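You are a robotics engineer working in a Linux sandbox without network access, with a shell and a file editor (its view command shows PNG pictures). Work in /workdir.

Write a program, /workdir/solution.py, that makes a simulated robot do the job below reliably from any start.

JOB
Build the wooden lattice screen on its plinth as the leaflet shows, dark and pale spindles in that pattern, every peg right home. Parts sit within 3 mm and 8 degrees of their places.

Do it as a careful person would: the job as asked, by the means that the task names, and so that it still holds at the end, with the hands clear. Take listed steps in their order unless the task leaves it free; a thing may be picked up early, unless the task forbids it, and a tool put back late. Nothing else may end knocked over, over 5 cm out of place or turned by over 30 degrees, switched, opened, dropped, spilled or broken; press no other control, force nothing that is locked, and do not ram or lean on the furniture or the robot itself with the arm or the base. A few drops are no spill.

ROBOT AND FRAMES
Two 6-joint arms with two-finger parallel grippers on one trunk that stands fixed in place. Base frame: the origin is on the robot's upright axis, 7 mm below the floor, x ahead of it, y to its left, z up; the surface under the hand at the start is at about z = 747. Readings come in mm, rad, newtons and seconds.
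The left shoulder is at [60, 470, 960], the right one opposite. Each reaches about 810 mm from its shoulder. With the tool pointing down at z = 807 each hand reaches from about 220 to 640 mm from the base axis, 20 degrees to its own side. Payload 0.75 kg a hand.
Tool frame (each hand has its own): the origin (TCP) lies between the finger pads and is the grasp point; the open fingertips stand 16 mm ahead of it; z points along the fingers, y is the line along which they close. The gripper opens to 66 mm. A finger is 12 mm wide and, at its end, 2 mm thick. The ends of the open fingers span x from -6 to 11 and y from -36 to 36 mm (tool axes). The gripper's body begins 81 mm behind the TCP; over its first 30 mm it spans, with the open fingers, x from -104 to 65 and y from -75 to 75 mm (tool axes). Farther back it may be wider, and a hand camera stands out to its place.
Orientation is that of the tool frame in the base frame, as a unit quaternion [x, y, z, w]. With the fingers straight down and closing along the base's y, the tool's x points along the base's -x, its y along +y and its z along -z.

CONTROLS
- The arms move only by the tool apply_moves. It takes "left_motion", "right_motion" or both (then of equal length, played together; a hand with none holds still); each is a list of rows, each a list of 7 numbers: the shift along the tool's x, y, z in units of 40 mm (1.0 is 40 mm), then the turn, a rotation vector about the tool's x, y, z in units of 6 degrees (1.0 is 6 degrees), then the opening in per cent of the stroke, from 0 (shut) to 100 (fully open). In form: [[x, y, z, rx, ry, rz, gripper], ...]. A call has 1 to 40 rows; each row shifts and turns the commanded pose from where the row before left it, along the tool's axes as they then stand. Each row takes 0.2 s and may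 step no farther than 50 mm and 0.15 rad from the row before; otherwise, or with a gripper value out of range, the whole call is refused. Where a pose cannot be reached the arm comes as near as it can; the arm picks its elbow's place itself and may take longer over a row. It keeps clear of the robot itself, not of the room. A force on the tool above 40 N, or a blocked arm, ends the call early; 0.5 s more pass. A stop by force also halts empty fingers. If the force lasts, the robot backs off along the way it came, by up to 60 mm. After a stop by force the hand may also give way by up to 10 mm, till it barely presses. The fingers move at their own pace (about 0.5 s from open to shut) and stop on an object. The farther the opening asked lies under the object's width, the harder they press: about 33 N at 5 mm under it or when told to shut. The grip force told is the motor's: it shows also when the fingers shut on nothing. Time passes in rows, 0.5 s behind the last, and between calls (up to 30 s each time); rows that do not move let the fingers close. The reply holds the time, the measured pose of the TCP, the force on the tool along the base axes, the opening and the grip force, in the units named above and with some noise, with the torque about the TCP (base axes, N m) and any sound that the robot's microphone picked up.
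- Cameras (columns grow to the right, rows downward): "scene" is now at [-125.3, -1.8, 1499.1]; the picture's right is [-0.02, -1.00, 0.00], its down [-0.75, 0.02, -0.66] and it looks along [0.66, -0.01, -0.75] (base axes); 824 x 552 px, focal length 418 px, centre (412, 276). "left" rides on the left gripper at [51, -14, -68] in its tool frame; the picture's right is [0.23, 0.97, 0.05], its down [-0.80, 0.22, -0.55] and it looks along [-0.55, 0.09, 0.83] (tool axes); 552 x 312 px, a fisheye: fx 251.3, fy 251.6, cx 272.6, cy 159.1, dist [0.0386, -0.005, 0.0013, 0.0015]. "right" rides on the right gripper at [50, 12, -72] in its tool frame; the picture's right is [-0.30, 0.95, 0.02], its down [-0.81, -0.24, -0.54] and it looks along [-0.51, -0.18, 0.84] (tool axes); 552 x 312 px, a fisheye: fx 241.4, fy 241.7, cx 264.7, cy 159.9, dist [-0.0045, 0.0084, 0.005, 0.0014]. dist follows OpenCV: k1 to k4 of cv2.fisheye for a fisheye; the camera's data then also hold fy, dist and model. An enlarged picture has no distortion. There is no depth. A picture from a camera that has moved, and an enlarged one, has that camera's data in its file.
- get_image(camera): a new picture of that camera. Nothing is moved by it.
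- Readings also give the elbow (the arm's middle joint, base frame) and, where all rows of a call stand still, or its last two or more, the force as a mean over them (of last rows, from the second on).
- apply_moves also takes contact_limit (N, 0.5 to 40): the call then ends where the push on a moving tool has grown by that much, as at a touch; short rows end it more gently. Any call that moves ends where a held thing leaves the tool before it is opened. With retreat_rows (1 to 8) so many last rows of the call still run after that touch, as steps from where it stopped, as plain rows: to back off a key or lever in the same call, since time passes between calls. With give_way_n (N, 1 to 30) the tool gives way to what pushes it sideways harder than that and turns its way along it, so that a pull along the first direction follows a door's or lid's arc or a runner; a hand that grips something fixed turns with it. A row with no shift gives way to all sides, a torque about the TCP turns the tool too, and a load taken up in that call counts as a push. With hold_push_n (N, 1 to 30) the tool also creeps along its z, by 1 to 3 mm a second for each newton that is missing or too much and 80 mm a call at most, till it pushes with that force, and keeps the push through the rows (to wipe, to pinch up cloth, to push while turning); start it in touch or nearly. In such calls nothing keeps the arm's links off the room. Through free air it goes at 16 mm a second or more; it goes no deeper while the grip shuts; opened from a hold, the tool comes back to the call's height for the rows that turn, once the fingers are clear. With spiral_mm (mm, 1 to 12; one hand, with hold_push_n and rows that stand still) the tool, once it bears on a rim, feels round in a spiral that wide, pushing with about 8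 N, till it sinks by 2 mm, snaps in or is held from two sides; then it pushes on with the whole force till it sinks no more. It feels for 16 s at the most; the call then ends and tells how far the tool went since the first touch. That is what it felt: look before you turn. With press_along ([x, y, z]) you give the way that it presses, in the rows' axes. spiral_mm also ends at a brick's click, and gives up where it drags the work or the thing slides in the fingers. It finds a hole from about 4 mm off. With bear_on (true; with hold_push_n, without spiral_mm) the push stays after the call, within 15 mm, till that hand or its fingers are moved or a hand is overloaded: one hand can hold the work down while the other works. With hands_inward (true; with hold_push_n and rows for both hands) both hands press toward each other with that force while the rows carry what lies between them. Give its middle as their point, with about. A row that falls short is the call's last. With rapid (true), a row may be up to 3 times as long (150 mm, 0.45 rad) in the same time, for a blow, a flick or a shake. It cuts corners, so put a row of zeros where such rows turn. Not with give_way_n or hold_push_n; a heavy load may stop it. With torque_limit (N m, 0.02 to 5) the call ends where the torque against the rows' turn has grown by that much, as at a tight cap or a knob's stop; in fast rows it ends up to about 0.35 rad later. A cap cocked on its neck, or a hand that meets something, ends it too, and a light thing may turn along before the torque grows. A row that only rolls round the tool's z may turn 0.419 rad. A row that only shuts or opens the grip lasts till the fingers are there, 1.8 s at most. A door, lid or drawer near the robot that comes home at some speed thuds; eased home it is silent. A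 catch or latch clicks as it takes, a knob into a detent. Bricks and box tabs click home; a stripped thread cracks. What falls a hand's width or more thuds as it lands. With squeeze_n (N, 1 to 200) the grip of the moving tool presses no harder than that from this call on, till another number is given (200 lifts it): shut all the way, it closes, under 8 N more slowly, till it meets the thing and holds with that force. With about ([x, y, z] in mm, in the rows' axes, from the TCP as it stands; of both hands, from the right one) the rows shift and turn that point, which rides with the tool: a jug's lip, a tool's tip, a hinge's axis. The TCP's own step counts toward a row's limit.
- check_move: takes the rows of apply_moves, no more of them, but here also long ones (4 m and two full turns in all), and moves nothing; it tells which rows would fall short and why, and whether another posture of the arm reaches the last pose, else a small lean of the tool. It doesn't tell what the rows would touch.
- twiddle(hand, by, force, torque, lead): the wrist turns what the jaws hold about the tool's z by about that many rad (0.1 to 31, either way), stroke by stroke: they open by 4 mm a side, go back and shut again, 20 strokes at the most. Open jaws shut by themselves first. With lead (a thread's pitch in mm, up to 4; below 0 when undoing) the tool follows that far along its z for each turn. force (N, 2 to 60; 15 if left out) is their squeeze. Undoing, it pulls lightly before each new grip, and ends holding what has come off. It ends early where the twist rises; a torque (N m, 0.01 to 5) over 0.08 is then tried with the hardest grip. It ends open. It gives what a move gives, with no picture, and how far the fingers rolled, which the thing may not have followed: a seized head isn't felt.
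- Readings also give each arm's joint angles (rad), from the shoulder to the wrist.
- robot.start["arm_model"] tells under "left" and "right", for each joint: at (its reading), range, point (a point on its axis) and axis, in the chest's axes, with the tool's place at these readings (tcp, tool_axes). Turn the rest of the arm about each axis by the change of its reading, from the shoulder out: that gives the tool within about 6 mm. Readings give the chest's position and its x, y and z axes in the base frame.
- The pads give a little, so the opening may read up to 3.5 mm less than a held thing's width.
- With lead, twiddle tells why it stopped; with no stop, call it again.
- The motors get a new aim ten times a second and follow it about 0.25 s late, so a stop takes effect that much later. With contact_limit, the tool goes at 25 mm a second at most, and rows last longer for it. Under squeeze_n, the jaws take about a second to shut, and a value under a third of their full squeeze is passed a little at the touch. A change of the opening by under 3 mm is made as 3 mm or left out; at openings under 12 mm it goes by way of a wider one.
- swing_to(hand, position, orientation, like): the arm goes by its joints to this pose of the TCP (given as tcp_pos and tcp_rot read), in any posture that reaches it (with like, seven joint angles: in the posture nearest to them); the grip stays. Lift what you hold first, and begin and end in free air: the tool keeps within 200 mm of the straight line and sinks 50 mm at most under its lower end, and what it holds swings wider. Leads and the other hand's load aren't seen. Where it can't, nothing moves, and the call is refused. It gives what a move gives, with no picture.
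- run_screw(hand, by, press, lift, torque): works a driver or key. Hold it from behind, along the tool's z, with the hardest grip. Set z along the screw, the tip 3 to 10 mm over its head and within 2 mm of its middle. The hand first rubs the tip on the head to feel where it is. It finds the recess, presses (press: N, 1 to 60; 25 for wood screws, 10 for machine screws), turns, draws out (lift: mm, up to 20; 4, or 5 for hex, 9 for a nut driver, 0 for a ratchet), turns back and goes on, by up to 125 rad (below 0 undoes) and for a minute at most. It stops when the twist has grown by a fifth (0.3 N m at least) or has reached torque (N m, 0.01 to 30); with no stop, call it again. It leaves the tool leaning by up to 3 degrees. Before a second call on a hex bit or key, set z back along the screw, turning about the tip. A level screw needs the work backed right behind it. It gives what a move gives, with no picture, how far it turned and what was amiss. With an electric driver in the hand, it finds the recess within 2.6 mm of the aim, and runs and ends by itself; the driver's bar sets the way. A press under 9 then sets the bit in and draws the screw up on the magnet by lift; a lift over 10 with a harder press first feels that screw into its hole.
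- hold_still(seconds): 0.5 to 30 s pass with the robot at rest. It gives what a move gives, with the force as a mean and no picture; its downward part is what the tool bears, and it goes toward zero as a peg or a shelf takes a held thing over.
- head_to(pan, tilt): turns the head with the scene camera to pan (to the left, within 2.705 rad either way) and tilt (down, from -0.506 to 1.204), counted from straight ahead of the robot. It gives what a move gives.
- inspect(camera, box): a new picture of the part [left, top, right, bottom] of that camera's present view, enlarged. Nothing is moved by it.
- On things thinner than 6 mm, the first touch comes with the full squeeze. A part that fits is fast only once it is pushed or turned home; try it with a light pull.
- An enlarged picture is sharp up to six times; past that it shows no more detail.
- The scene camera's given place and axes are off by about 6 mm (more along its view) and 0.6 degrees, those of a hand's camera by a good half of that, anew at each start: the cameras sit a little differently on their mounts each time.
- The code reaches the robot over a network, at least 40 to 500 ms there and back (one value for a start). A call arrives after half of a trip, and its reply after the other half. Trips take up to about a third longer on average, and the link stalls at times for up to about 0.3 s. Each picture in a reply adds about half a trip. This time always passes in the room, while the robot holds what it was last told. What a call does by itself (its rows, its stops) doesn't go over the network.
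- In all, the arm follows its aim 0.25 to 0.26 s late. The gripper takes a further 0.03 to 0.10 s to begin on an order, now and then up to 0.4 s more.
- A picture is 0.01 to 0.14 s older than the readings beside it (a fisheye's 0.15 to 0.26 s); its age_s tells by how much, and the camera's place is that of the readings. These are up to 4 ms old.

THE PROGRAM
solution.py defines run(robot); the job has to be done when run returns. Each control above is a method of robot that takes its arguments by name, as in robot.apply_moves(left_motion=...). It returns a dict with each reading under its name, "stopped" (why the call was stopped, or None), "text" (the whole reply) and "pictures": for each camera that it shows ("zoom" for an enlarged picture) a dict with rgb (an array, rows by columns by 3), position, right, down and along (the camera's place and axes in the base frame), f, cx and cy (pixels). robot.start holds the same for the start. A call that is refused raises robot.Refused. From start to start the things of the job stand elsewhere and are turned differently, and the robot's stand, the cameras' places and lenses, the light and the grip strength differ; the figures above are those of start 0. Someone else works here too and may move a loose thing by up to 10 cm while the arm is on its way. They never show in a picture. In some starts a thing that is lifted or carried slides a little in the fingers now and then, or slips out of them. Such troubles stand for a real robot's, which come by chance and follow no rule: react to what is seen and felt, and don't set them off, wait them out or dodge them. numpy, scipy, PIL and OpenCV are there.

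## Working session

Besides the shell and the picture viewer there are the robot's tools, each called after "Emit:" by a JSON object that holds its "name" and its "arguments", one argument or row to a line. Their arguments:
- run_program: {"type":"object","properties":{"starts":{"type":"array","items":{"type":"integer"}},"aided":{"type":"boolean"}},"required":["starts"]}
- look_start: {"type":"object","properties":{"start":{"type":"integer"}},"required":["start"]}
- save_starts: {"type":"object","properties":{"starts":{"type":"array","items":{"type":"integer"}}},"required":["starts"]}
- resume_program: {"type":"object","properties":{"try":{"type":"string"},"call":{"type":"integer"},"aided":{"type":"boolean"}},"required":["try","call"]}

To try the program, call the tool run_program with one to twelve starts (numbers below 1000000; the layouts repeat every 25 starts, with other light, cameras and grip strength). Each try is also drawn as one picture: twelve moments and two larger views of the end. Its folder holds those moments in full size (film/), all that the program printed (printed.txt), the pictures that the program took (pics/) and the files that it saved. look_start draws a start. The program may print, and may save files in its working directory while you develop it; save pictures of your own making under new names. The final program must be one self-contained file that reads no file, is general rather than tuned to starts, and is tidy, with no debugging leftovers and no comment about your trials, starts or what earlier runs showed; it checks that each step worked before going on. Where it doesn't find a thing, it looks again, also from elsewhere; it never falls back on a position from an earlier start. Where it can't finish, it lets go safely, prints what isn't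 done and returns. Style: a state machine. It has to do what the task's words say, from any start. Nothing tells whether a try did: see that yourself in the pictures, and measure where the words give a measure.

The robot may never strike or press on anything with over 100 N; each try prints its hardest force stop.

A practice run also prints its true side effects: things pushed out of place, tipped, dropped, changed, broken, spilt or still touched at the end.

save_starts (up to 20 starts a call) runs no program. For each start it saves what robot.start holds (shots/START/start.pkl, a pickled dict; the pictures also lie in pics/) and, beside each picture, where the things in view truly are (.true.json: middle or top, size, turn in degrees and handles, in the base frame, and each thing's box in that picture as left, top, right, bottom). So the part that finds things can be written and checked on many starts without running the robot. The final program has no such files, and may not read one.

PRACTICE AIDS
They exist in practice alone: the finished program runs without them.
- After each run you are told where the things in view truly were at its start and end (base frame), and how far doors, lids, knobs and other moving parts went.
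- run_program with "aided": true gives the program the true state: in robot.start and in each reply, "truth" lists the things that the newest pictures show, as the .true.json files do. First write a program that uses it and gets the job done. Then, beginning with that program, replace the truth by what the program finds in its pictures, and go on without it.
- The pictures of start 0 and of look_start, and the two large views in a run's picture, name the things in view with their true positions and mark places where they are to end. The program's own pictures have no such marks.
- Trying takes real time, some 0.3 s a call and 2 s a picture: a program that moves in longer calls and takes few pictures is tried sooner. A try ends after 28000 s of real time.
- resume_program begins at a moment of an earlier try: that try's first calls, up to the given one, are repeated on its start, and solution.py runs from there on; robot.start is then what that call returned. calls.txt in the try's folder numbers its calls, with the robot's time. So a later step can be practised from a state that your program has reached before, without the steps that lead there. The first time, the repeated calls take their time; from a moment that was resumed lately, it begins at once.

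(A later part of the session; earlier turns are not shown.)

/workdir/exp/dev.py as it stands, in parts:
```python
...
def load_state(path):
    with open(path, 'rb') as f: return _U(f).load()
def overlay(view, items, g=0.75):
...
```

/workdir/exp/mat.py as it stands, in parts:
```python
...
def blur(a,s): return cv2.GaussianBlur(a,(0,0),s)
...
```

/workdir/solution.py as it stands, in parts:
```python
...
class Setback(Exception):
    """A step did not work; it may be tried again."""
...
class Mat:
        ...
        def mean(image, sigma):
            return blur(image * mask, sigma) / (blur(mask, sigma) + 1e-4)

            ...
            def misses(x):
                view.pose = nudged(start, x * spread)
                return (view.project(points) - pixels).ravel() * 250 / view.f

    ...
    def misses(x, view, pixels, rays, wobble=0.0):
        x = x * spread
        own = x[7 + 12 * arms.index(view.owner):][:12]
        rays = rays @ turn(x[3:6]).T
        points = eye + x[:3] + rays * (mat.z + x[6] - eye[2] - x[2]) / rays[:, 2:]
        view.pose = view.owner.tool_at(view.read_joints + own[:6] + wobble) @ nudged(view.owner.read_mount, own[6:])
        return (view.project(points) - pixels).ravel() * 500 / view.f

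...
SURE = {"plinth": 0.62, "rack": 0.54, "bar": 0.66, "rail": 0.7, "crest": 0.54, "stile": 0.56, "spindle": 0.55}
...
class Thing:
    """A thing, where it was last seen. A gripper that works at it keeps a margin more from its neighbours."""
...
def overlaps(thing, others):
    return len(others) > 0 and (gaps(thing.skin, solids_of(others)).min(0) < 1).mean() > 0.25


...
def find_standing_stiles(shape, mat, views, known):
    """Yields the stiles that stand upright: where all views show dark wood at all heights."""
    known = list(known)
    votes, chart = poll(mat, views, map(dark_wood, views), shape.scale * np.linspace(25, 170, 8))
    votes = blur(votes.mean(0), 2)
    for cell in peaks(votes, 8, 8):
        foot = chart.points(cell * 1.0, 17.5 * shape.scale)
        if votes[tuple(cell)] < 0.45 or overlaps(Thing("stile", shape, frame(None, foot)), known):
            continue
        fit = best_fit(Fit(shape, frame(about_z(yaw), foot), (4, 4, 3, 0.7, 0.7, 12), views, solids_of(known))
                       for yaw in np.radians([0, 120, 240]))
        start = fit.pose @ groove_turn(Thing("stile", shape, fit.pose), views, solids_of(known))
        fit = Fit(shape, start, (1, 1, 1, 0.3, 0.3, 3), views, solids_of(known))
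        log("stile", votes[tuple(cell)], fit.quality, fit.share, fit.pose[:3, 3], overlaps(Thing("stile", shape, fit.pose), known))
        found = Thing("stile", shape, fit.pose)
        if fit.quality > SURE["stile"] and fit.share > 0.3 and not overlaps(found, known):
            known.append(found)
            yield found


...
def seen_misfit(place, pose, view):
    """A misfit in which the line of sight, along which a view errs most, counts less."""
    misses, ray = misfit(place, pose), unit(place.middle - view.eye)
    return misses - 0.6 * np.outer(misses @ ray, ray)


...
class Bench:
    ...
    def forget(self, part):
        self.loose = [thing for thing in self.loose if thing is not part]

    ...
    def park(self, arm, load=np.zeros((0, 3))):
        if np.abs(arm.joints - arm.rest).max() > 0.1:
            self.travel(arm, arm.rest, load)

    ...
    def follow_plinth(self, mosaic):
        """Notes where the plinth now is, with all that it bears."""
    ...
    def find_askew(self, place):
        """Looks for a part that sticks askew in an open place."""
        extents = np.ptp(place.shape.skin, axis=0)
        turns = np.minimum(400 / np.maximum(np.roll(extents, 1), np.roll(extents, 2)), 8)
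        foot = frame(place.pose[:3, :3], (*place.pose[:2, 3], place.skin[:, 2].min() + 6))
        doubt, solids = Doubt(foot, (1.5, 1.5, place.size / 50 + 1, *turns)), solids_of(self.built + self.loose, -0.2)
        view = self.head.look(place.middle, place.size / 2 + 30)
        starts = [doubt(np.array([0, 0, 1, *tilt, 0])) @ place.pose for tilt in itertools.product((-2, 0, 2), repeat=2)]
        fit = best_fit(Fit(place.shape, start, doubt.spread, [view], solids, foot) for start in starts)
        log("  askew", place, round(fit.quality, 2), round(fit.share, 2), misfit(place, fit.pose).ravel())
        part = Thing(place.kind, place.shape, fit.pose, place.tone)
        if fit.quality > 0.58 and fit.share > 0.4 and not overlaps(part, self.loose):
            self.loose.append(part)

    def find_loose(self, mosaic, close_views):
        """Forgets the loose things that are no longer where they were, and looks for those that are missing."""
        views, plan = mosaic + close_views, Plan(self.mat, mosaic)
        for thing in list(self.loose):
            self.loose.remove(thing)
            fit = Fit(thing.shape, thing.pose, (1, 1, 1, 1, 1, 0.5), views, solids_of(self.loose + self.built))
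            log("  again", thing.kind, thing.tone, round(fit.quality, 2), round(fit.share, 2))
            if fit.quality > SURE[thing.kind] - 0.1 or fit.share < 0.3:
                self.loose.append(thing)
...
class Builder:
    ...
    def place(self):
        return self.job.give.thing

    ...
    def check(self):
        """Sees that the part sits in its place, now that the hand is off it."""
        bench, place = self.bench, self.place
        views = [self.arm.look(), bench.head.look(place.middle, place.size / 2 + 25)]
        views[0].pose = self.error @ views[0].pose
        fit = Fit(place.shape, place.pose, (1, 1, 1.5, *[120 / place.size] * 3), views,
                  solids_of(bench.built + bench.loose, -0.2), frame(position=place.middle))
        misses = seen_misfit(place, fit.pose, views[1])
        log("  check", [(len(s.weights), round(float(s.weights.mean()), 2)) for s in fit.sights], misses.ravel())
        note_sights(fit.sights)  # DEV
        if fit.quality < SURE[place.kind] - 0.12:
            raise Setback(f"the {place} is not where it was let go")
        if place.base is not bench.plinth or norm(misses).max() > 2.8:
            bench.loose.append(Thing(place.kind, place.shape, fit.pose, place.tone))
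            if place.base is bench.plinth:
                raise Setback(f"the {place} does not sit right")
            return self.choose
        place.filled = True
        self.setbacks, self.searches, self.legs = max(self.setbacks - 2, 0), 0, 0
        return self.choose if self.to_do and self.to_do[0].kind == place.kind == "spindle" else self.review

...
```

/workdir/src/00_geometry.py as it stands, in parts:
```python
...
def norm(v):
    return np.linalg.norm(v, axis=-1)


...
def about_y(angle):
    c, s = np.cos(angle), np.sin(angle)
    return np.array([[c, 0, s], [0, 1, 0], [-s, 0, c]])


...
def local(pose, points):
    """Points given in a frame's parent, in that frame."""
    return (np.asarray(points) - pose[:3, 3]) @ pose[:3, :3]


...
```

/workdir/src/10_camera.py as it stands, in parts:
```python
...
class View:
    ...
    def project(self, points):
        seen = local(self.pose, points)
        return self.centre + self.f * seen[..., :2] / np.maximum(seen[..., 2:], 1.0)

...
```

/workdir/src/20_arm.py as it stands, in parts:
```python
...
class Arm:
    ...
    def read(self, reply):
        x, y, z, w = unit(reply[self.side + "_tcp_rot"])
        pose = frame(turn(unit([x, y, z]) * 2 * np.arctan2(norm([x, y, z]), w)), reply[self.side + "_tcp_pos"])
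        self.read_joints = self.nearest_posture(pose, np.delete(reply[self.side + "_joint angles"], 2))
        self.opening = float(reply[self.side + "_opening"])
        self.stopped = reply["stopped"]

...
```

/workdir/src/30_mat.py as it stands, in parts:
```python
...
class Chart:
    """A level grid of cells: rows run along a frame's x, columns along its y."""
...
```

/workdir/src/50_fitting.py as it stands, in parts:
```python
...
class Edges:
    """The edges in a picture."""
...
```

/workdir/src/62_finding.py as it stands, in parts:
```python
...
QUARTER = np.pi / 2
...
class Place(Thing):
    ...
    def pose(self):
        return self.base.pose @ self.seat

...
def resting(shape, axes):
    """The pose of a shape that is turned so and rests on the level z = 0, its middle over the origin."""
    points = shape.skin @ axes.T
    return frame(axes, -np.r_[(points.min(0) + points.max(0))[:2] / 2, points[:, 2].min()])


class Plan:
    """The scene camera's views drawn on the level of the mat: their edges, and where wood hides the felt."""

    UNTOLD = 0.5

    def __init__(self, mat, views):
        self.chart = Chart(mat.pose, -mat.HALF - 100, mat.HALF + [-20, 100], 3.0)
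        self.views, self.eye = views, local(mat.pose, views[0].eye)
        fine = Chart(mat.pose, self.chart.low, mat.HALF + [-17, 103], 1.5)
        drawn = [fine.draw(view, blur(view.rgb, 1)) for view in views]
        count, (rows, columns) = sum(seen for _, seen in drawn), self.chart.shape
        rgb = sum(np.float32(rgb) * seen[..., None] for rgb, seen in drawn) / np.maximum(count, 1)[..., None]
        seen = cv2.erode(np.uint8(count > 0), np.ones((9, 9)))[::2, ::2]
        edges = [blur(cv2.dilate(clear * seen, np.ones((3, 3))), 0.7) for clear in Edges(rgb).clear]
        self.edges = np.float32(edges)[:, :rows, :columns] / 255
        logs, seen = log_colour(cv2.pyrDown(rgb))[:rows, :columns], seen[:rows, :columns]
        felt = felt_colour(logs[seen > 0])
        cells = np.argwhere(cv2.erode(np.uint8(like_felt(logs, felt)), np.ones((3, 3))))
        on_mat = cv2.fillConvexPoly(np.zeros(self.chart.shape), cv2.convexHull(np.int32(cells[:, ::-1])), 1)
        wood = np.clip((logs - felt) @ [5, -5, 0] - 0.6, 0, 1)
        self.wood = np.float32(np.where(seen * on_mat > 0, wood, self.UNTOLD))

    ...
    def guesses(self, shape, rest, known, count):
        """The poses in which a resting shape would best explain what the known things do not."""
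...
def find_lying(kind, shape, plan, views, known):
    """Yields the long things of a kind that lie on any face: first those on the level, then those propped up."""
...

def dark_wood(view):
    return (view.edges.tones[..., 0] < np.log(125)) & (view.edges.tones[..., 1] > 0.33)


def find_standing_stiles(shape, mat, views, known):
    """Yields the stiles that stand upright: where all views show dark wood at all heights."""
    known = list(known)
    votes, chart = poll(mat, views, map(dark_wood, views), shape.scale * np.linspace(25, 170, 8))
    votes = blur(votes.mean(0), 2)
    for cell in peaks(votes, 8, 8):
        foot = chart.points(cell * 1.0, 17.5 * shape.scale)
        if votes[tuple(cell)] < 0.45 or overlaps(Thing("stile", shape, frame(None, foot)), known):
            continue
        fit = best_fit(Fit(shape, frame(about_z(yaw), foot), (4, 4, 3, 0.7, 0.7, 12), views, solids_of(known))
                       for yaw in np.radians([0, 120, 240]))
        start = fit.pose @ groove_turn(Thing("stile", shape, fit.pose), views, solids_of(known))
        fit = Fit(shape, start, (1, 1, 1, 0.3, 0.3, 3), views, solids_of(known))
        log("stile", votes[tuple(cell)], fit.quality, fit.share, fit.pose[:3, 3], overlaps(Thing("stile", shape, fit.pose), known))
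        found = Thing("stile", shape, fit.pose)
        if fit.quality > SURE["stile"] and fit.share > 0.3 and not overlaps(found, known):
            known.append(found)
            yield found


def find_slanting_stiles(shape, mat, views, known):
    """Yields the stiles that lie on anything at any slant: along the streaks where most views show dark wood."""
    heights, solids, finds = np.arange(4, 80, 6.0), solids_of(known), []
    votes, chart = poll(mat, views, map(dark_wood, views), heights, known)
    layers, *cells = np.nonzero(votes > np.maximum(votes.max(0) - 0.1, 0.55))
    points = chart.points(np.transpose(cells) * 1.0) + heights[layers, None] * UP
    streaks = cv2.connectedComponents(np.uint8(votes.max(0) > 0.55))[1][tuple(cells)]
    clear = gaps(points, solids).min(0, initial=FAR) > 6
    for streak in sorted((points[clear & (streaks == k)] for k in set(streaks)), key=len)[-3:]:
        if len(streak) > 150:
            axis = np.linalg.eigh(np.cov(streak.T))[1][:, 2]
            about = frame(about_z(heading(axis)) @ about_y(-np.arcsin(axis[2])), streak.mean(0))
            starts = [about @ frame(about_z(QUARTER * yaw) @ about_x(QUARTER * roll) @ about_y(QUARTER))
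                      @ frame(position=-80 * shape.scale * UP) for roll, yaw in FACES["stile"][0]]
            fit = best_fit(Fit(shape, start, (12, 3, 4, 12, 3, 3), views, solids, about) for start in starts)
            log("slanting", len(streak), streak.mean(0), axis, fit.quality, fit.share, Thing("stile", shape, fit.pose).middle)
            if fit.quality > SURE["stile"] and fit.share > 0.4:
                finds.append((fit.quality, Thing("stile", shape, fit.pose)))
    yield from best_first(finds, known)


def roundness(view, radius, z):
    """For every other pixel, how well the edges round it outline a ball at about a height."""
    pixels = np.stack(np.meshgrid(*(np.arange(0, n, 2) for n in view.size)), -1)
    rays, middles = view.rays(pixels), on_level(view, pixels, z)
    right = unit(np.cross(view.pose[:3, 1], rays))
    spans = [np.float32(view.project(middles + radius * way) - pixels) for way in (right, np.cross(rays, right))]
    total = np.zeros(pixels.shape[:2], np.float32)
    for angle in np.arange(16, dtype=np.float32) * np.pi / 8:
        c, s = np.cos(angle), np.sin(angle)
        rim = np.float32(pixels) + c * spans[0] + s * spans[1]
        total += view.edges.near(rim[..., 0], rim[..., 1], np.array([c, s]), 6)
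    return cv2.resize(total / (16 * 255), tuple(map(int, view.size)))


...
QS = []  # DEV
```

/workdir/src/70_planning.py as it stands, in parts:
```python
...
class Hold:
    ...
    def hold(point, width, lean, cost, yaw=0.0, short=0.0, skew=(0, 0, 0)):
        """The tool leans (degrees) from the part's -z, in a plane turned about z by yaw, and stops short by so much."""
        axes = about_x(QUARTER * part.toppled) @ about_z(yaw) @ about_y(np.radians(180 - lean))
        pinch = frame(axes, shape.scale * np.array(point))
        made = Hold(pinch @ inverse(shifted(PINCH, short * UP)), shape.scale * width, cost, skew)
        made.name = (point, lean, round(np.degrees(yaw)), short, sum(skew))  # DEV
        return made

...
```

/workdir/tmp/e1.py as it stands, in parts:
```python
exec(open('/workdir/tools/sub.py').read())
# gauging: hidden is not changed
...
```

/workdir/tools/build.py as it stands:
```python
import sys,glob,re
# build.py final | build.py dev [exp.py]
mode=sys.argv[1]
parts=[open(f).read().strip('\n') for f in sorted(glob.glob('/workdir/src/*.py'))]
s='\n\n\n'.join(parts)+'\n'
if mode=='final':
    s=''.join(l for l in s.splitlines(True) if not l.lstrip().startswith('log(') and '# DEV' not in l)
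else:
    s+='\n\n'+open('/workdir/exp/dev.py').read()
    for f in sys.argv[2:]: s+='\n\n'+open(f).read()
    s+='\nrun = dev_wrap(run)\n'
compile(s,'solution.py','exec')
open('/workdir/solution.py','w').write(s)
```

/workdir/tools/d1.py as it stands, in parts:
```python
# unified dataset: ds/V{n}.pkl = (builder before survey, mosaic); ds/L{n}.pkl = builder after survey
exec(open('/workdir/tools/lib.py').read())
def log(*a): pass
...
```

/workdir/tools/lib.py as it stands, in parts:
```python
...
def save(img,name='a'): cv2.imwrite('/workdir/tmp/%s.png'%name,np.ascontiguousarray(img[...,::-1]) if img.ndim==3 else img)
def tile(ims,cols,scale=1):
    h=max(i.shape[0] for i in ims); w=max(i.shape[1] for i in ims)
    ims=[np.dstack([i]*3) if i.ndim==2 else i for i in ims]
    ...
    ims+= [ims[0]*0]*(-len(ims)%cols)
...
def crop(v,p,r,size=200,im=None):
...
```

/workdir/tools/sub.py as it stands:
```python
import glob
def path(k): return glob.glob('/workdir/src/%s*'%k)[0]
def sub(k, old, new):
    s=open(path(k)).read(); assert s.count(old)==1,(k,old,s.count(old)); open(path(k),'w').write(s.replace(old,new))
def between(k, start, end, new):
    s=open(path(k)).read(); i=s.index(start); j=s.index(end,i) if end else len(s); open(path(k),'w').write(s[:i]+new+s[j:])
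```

View /workdir/tmp/a.png

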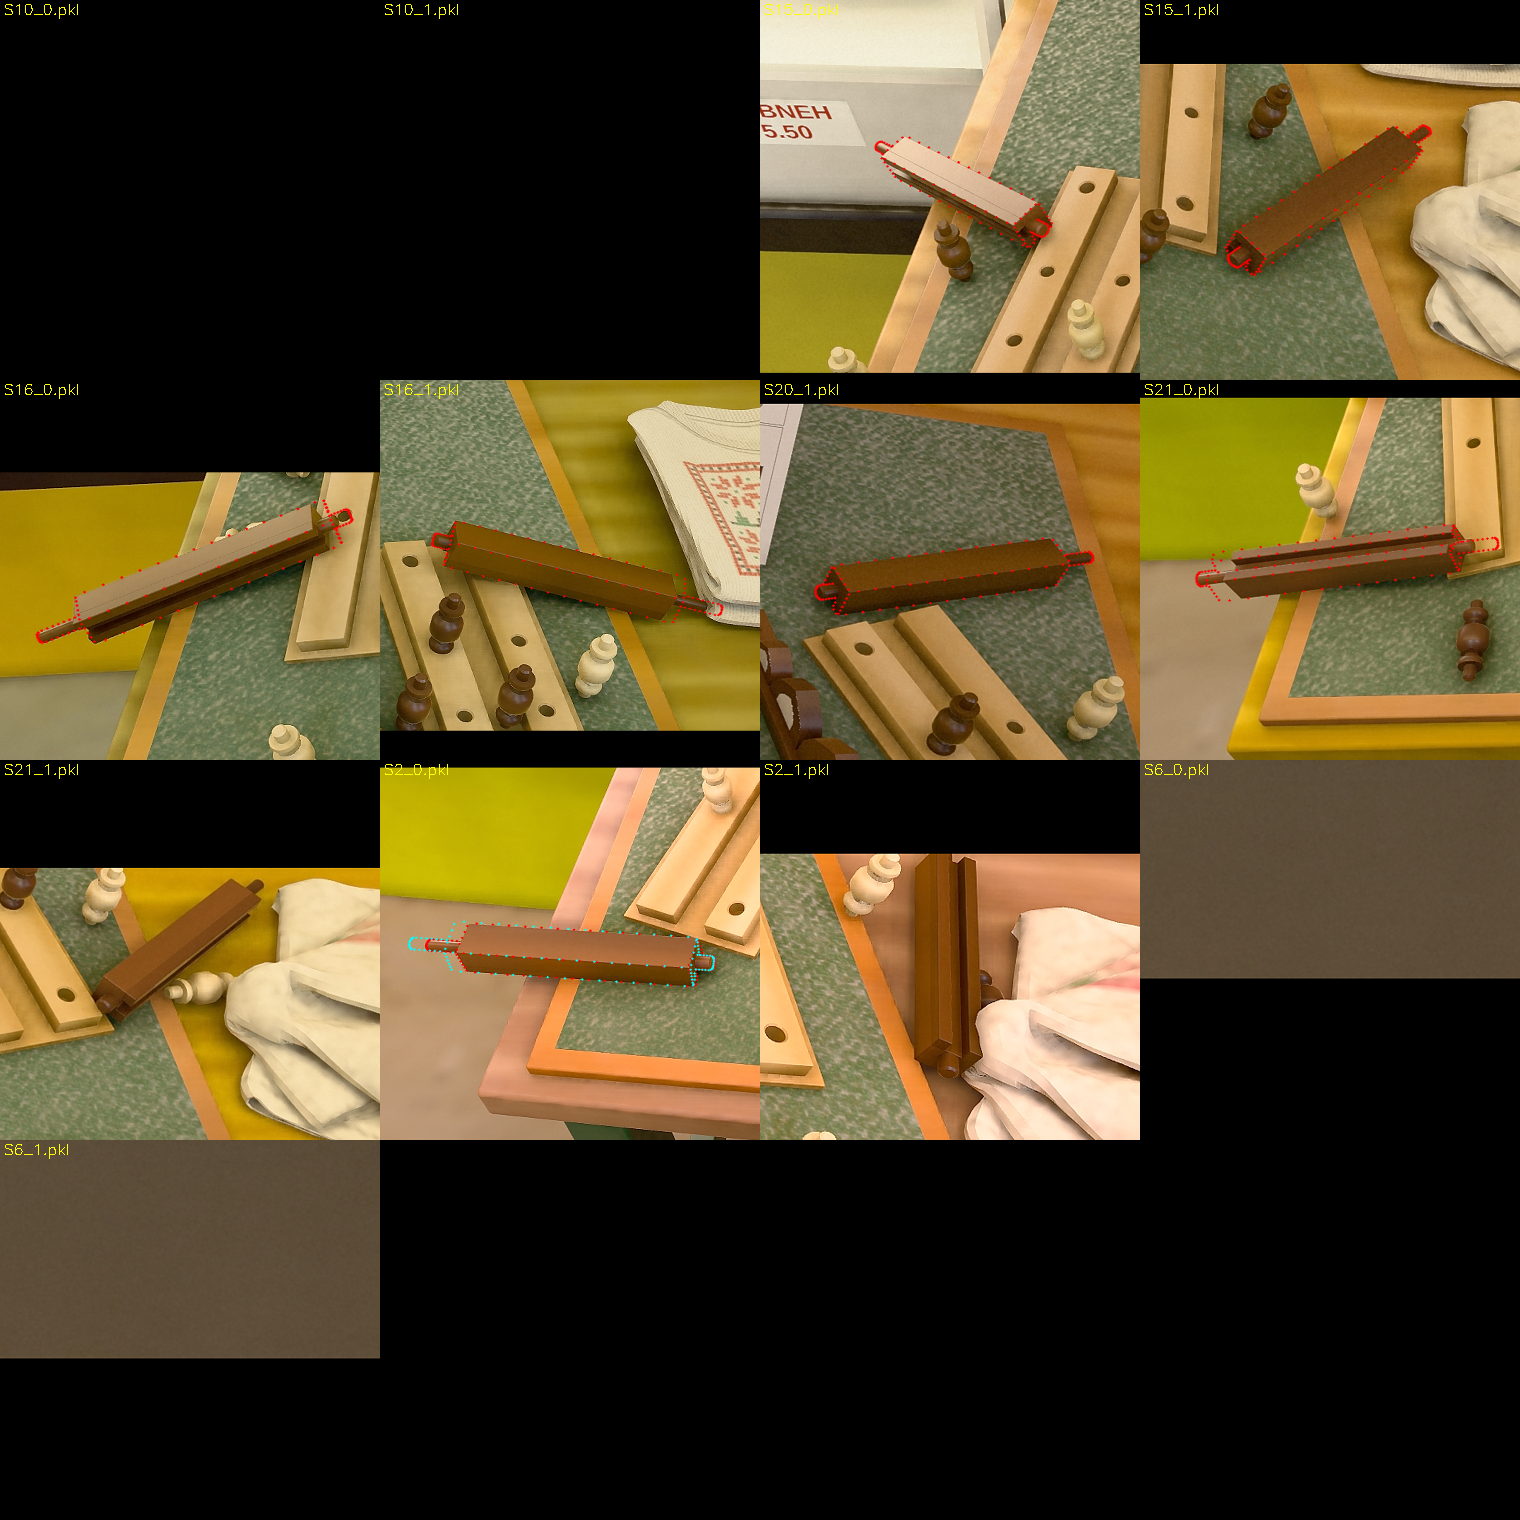

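```bash
cd /workdir && grep -n "def card_in_room" -A12 src/60_leaflet.py; grep -n "def log_colour" -A4 src/*.py | cut -d- -f3-; grep -n "tones =" -B3 -A3 src/50_fitting.py | head -20; cat tools/d1.py; python3 - <<'E'
exec(open('/workdir/tools/sub.py').read())
between('62','def find_slanting_stiles','def roundness','')
sub('62','''def dark_wood(view):
    return (view.edges.tones[..., 0] < np.log(125)) & (view.edges.tones[..., 1] > 0.33)


''','')
sub('62','''class Plan:''','''def dark_wood(edges):
    return (edges.tones[..., 0] < np.log(125)) & (edges.tones[..., 1] > 0.33)


class Plan:''')
sub('62','''map(dark_wood, views), shape.scale * np.linspace(25, 170, 8))''','''[dark_wood(view.edges) for view in views], shape.scale * np.linspace(25, 170, 8))''')
sub('62','''        self.chart = Chart(mat.pose, -mat.HALF - 100, mat.HALF + [-20, 100], 3.0)''','''        self.chart = Chart(mat.pose, -mat.HALF - [100, 160], mat.HALF + [-20, 160], 3.0)''')
sub('62','''mat.HALF + [-17, 103], 1.5)''','''mat.HALF + [-17, 163], 1.5)''')
sub('62','''        seen = cv2.erode(np.uint8(count > 0), np.ones((9, 9)))[::2, ::2]
        edges = [blur(cv2.dilate(clear * seen, np.ones((3, 3))), 0.7) for clear in Edges(rgb).clear]
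''','''        seen, drawing = cv2.erode(np.uint8(count > 0), np.ones((9, 9)))[::2, ::2], Edges(rgb)
        edges = [blur(cv2.dilate(clear * seen, np.ones((3, 3))), 0.7) for clear in drawing.clear]
''')
sub('62','''        self.wood = np.float32(np.where(seen * on_mat > 0, wood, self.UNTOLD))''','''        dark = dark_wood(drawing)[:2 * rows:2, :2 * columns:2] * seen
        self.wood = np.float32(np.where(seen * on_mat > 0, wood, np.maximum(dark, self.UNTOLD)))''')
E
cat > tools/w1.py <<'E'
exec(open('/workdir/tools/lib.py').read())
import sys
ims=[];maps=[]
for f in sorted(glob.glob('/workdir/ds/S*.pkl')):
    if sys.argv[1:] and os.path.basename(f)[1:-4] not in sys.argv[1:]: continue
    b,mosaic,views,truth=load_state(f); B=b.bench
    B.loose=[t for t in B.loose if t.pose[0,3]<1400]
    known=B.loose+B.built; shape=B.shapes['stile']
    T=[np.array(t['centre']) for t in truth if t['centre'][2]>500]
    T=[c for c in T if all(norm(c-k.middle)>20 for k in known if k.kind=='stile')]
    plan=Plan(B.mat,mosaic); QS.clear()
    G=plan.guesses(shape,resting(shape,about_y(QUARTER)),known,40)
    print('==',f[12:],[local(B.mat.pose,c) for c in T],'rank',[k for k,g in enumerate(G) if T and norm(g[:2,3]-T[0][:2])<22])
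    old=list(itertools.islice(find_lying('stile',shape,plan,mosaic+views,known),1))
    for t in old: print('   %.2f'%t.quality,t.middle,[round(float(norm(c-t.middle)),1) for c in T],t.pose[:3,0])
    if not old and T: print([(q[0],round(float(q[1]),2),round(float(q[2]),2)) for q in QS if norm(q[3]-T[0])<110 or q[0]=='stile2'])
    for part in old:
        B.loose.append(part); place=min([p for p in B.places if p.kind=='stile'],key=lambda p:norm(p.middle-part.middle))
        B.loose=[t for t in B.loose if t.kind not in('spindle','bar')]
        for p in B.places[:14]: p.filled=True
        job=b.plan([part],[place]); print('   plan',job and (round(job.cost,1),job.take.hold.name,job.give.thing.middle))
    if T:
        p=T[0]; v=min(mosaic,key=lambda v:norm(v.project(p)-v.size/2))
        im=crop(v,p,140,300,overlay(v,[(t.shape,t.pose) for t in old])).copy(); cv2.putText(im,f[12:],(3,14),0,.5,(255,255,0)); ims.append(im)
        maps.append(np.uint8(plan.wood*255))
save(tile(ims,4)); save(tile(maps,4),'b')
E
python3 tools/w1.py
```

```text
27:def card_in_room(view, corners, z):
28-    """The card as an obstacle: a rectangle whose lower edge rests at a height."""
29-    rays = view.rays(corners)
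30-    points = rays * np.abs(np.linalg.svd((rays * [[1], [-1], [1], [-1]]).T)[2][-1])[:, None]
31-    points = view.eye + points * (z - view.eye[2]) / points[2:, 2].mean()
32-    width, height = points[1] - points[0], points[0] - points[3]
33-    normal = unit(np.cross(width, height))
34-    pose = frame(np.c_[unit(width), np.cross(normal, unit(width)), normal], points.mean(0))
35-    return slab(pose, (0, 0, -10), (norm(width) / 2 + 10, norm(height) / 2 + 10, 20))
36-
37-
38-def read_pattern(view, corners):
39-    """The tones of the spindles that the red arrows of steps 2, 4 and 6 carry: rows from below, left to right."""
src/30_mat.py:3:def log_colour(rgb):
    return np.log(np.asarray(rgb, np.float32) + 4)


def like_felt(logs, felt, slack=1.0):
8-
9-    def __init__(self, rgb):
10-        red, green, blue = cv2.split(np.log(rgb.astype(np.float32) + 14))
11:        tones = cv2.merge([0.5 * (red + green), 2.2 * (red - green), green - blue])
12:        self.tones = blur(tones, 0.8)
13-        gx, gy = (cv2.Sobel(cv2.pyrDown(tones), -1, k, 1 - k) / 8 for k in (1, 0))
14-        xx, xy, yy = (sum(cv2.split(product)) for product in (gx * gx, gx * gy, gy * gy))
15-        angles = np.arange(BINS, dtype=np.float32) * np.pi / BINS
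# unified dataset: ds/V{n}.pkl = (builder before survey, mosaic); ds/L{n}.pkl = builder after survey
exec(open('/workdir/tools/lib.py').read())
def log(*a): pass
for st in sys.argv[1:]:
    d=[os.path.basename(x) for x in glob.glob('runs/016_start'+st)+glob.glob('runs/024_start'+st)][0]
    if d.startswith('016'):
        head,arms,mat,mosaic,V,leaf=load_state('runs/%s/survey2.pkl'%d)
        for v in mosaic+V:
            if 'blinds' not in v.__dict__: v.blinds=carry_planes(inverse(v.pose),v.__dict__.get('solids',np.zeros((0,6,4))))
        B=Bench.__new__(Bench); B.mat=mat; B.arms=arms; B.head=head; B.plinth=None; B.shapes=make_shapes(.96); B.loose=[]; B.places=[]; pose=mat.pose
        B.fixtures=[slab(pose, (0, 0, -55), (900, 1200, 50)), slab(frame(), (-20, 0, 740), (200, 600, 95)),slab(pose, (0, -700, 0), (400, 200, 60)), slab(pose, (0, 700, 0), (400, 200, 60))]
        b=Builder.__new__(Builder); b.bench=B; b.setbacks=0; b.shunned=[]; b.views=V[:4]+V[9:13]
        for v in leaf:
            c=card_corners(v)
            if c is not None and read_pattern(v,c): b.pattern=read_pattern(v,c); B.fixtures.append(card_in_room(v,c,mat.z)); break
    else: b,mosaic=load_state('runs/%s/survey.pkl'%d); B=b.bench
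    save_state((b,mosaic),'ds/V%s.pkl'%st)
    t0=time.time(); QS.clear(); B.mosaic=lambda p:mosaic; b.survey(); del B.mosaic; save_state(b,'ds/L%s.pkl'%st)
    F=B.built+B.loose; T=truth_of(d)
    A=np.array([t.middle for t in F if t.kind in('plinth','stile')]); C=np.array([min((t['centre'] for t in T),key=lambda c:norm(a-c)) for a in A])
    M=cv2.estimateAffinePartial2D(np.float32(C[:,:2]),np.float32(A[:,:2]),method=cv2.LMEDS)[0]
    for t in T: t['p']=np.r_[M@np.r_[t['centre'][:2],1],t['centre'][2]+(A-C)[:,2].mean()]
    bad=[(t['name'],t['centre']) for t in T for f in [min(F,key=lambda f:norm(f.middle-t['p']))] if norm(f.middle-t['p'])>4 or (f.tone and f.tone[0]!=t['name'][0])]
    false={kind:round(max([q for k,q,s,p in QS if k==kind and s>.45 and all(norm(p-f.pose[:3,3])>30 for f in F if f.kind==kind)],default=0),2) for kind in SURE}
    true={kind:round(min([getattr(f,'quality',1) for f in F if f.kind==kind],default=0),2) for kind in SURE}; true['plinth']=max(q for k,q,s,p in QS if k=='plinth')
    print(st,len(F),{k:B.missing(k) for k in KIT if B.missing(k)},bad,' '.join('%s %d/%d'%(k[:3],100*true[k],100*false[k]) for k in SURE if k!='stile'),'%.0fs'%(time.time()-t0),flush=True)
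    print('   seated',sorted(int(100*q) for k,q,s,p in QS if k=='seated'),flush=True)
== S10_0.pkl [] rank []
== S10_1.pkl [array([-122.54, -444.08,    9.18])] rank []
[('stile2', 0.37, 1.0), ('stile2', 0.41, 1.0), ('stile2', 0.44, 1.0), ('stile2', 0.47, 1.0), ('stile2', 0.43, 1.0), ('stile2', 0.43, 1.0), ('stile2', 0.43, 1.0), ('stile2', 0.44, 1.0), ('stile2', 0.37, 1.0), ('stile', 0.3, 0.97), ('stile', 0.41, 0.99), ('stile2', 0.41, 1.0), ('stile2', 0.42, 1.0), ('stile2', 0.47, 1.0), ('stile2', 0.5, 1.0), ('stile2', 0.42, 1.0), ('stile2', 0.43, 1.0), ('stile2', 0.42, 1.0), ('stile2', 0.48, 1.0), ('stile2', 0.44, 1.0), ('stile2', 0.41, 1.0), ('stile2', 0.47, 1.0), ('stile', 0.34, 0.97), ('stile', 0.43, 0.97)]
== S15_0.pkl [array([ 35.8 , 431.4 ,  12.77])] rank [9, 10]
   0.75 [573.78 369.47 766.07] [6.0] [-0.01 -0.21 -0.98]
   plan None
== S15_1.pkl [array([-131.34, -408.54,   11.77])] rank [0]
   0.80 [ 364.37 -460.63  765.55] [2.3] [ 0.  0. -1.]
   plan (np.float64(5.3), ((0, 0, 105), -80, 180, 0.0, 0), array([ 427.57, -165.9 ,  860.12]))
== S16_0.pkl [array([-109.15,  418.02,   13.49])] rank [2]
   0.65 [393.88 432.9  766.87] [6.6] [ 0.87  0.49 -0.05]
   plan (np.float64(11.0), ((0, 0, 105), -80, 270, 0.0, 0), array([359.2 ,   2.11, 769.32]))
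== S16_1.pkl [array([  15.74, -388.91,   20.49])] rank [4]
   0.56 [ 572.03 -365.89  768.98] [11.9] [-0.02  0.02 -1.  ]
   plan (np.float64(4.0), ((0, 0, 142), -80, 180, 0.0, 0), array([ 559.95, -104.77,  867.41]))
== S20_1.pkl [array([  99.84, -322.22,   10.06])] rank [0]
   0.77 [ 546.81 -540.06  766.5 ] [5.5] [ 0.02  0.   -1.  ]
   plan (np.float64(2.7), ((0, 0, 142), -80, 180, 0.0, 0), array([ 474.04, -324.9 ,  861.56]))
== S21_0.pkl [array([-180.53,  405.49,   17.63])] rank [4]
   0.66 [363.14 375.65 761.63] [13.8] [0. 0. 1.]
   plan (np.float64(5.1), ((0, 0, 105), -50, 0, 0.0, 0), array([400.35, 242.66, 850.82]))
== S21_1.pkl [array([ -97.18, -448.9 ,   11.63])] rank [7]
   0.57 [ 449.02 -453.52  780.77] [26.9] [ 0.01  0.2  -0.98]
   plan None
== S2_0.pkl [array([-193.52,  423.51,   10.25])] rank [0]
   0.75 [363.89 314.78 761.79] [4.6] [ 0.02 -0.   -1.  ]
   plan (np.float64(3.3), ((0, 0, 105), -80, 180, 0.0, 0), array([480.12,  -3.94, 861.04]))
== S2_1.pkl [array([ -89.34, -471.38,    5.25])] rank [2]
   0.72 [ 411.55 -581.97  756.24] [3.5] [-0.    0.12 -0.99]
   plan None
== S6_0.pkl [] rank []
   0.57 [411.54 578.56 762.23] [] [-0.72 -0.19 -0.66]
   plan None
== S6_1.pkl [array([ -87.23, -463.09,    9.91])] rank [2]
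   0.69 [ 563.44 -408.    764.72] [7.7] [-0.02  0.01  1.  ]
   plan None
```

```bash
cd /workdir && cp src_v11/62_finding.py src/62_finding.py && python3 - <<'E'
exec(open('/workdir/tools/sub.py').read())
s=open(path('62')).read(); i=s.index('        log("stile"'); print(s[i:i+500])
E
```

```text
        log("stile", votes[tuple(cell)], fit.quality)
        if fit.quality > SURE["stile"]:
            known.append(Thing("stile", shape, fit.pose))
            yield known[-1]


def roundness(view, radius, z):
    """For every other pixel, how well the edges round it outline a ball at about a height."""
    pixels = np.stack(np.meshgrid(*(np.arange(0, n, 2) for n in view.size)), -1)
    rays, middles = view.rays(pixels), on_level(view, pixels, z)
    right = unit(np.cross(view.pose[:3, 1], r
```

```bash
cd /workdir && python3 - <<'E'
exec(open('/workdir/tools/sub.py').read())
sub('62','''        if fit.quality > SURE["stile"]:
            known.append(Thing("stile", shape, fit.pose))
            yield known[-1]
''','''        found = Thing("stile", shape, fit.pose)
        if fit.quality > SURE["stile"] and fit.share > 0.3 and not overlaps(found, known):
            known.append(found)
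            yield found
''')
sub('80','''        misses = seen_misfit(place, fit.pose, views[1])
        log("  check", [(len(s.weights), round(float(s.weights.mean()), 2)) for s in fit.sights], misses.ravel())
''','''        log("  check", [(len(s.weights), round(float(s.weights.mean()), 2)) for s in fit.sights], seen_misfit(place, fit.pose, views[1]).ravel())
''')
sub('80','''        if place.base is not bench.plinth or norm(misses).max() > 2.8:
            bench.loose.append(Thing(place.kind, place.shape, fit.pose, place.tone))
            if place.base is bench.plinth:
                raise Setback(f"the {place} does not sit right")
            return self.choose
        place.filled = True
''','''        part = Thing(place.kind, place.shape, fit.pose, place.tone)
        bench.loose.append(part)
        if place.base is not bench.plinth:
            return self.choose
        if norm(seen_misfit(place, part.pose, views[1])).max() > 2.8:
            bench.park(self.arm)
            bench.follow_plinth(bench.mosaic(bench.mat.pose))
            if norm(seen_misfit(place, part.pose, views[1])).max() > 2:
                raise Setback(f"the {place} does not sit right")
        bench.forget(part)
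        place.filled = True
''')
sub('80','''"""Sees that the part sits in its place, now that the hand is off it."""''','''"""Sees that the part sits in its place, now that the hand is off it. The plinth may have shifted with it."""''')
E
python3 tools/build.py final && python3 tools/names.py && awk 'length>120' solution.py | wc -l; diff final_v11.py solution.py; rm ds/S*.pkl
```

```text
undefined set()
attrs ['Refused', '__name__', 'apply_moves', 'default_rng', 'get_image', 'head_to', 'hold_still', 'inspect', 'solve', 'svd', 'swing_to']
unused ['__str__', '__call__']
0
1448,1450c1448,1451
<         if fit.quality > SURE["stile"]:
<             known.append(Thing("stile", shape, fit.pose))
<             yield known[-1]
---
>         found = Thing("stile", shape, fit.pose)
>         if fit.quality > SURE["stile"] and fit.share > 0.3 and not overlaps(found, known):
>             known.append(found)
>             yield found
2147c2148
<         self.shunned, self.engaged, self.blind = [], False, False
---
>         self.shunned, self.engaged, self.blind, self.reseated = [], False, False, False
2299c2300,2316
<         return self.lift
---
>         return self.reseat if self.has_tipped(part) and not self.reseated else self.lift
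> 
>     def has_tipped(self, part):
>         """Whether a part is the stile that is due, with its peg in its hole and its groove to the lattice."""
>         if part.kind != "stile" or not any(place.tongued for place in self.to_do[:1]):
>             return False
>         step = step_between(self.to_do[0].pose, part.pose)
>         return norm(step[:3]) < 5 and norm(step[3:]) < 0.25
> 
>     def reseat(self):
>         """Sets a stile that has tipped on its peg upright again."""
>         take = self.job.take
>         self.grip = inverse(self.error @ self.arm.pose) @ take.thing.pose
>         self.job.give, take.thing, self.reseated = take, self.to_do[0], True
>         self.shunned.pop()
>         self.bring(0.3 * UP, 2, free=False)
>         return self.release
2305a2323,2343
>     def loosen(self):
>         """Frees a part that stands askew or in the screen. Returns the tool pose from which its lift counts.
> 
>         A stile is first righted, lest its peg jam, and drawn off the tongues. Other parts are drawn along their pegs.
>         """
>         arm, start, pose = self.arm, self.arm.pose, self.held.pose
>         axis, foot = pose[:3, 2], frame(position=pose[:3, 3])
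>         if self.held.kind != "stile" or axis[2] < 0.9:
>             if 0.85 < abs(axis[2]) < 0.985:
>                 arm.glide(shifted(start, 10 * axis / axis[2]), 3)
>             return start
>         if axis[2] < 0.999:
>             start = foot @ frame(turn(0.75 * np.cross(axis, UP))) @ inverse(foot) @ start
>             arm.glide(start, 2, False)
>         for post in self.bench.places:
>             if post.tongued and norm(post.pose[:3, 3] - pose[:3, 3]) < 15:
>                 arm.glide(shifted(start, 22 * UP), 3, False)
>                 start = shifted(start, -20 * post.pose[:3, 0])
>                 arm.glide(shifted(start, 22 * UP), 4)
>         return start
> 
2307,2311c2345,2346
<         """Lifts the part. One that stands askew is first drawn along its pegs; one that slides is planned anew."""
<         start, axis = self.arm.pose, self.held.pose[:3, 2]
<         if 0.85 < abs(axis[2]) < 0.985:
<             self.arm.glide(shifted(start, 10 * axis / axis[2]), 3)
<         self.arm.glide(shifted(start, 42 * UP), 10)
---
>         """Lifts the part. One that slides in the fingers is planned anew."""
>         self.arm.glide(shifted(self.loosen(), 42 * UP), 10)
2353c2388
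<         self.engaged, self.error, self.grope = False, np.eye(4), np.zeros(3)
---
>         self.engaged, self.reseated, self.error, self.grope = False, False, np.eye(4), np.zeros(3)
2555c2590
<         """Sees that the part sits in its place, now that the hand is off it."""
---
>         """Sees that the part sits in its place, now that the hand is off it. The plinth may have shifted with it."""
2561d2595
<         misses = seen_misfit(place, fit.pose, views[1])
2564,2567c2598,2600
<         if place.base is not bench.plinth or norm(misses).max() > 2.8:
<             bench.loose.append(Thing(place.kind, place.shape, fit.pose, place.tone))
<             if place.base is bench.plinth:
<                 raise Setback(f"the {place} does not sit right")
---
>         part = Thing(place.kind, place.shape, fit.pose, place.tone)
>         bench.loose.append(part)
>         if place.base is not bench.plinth:
2568a2602,2607
>         if norm(seen_misfit(place, part.pose, views[1])).max() > 2.8:
>             bench.park(self.arm)
>             bench.follow_plinth(bench.mosaic(bench.mat.pose))
>             if norm(seen_misfit(place, part.pose, views[1])).max() > 2:
>                 raise Setback(f"the {place} does not sit right")
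>         bench.forget(part)
```

```bash
cd /workdir && cp solution.py final_v12.py && rm -rf src_v12 && cp -r src src_v12
```

```text
(no output)
```

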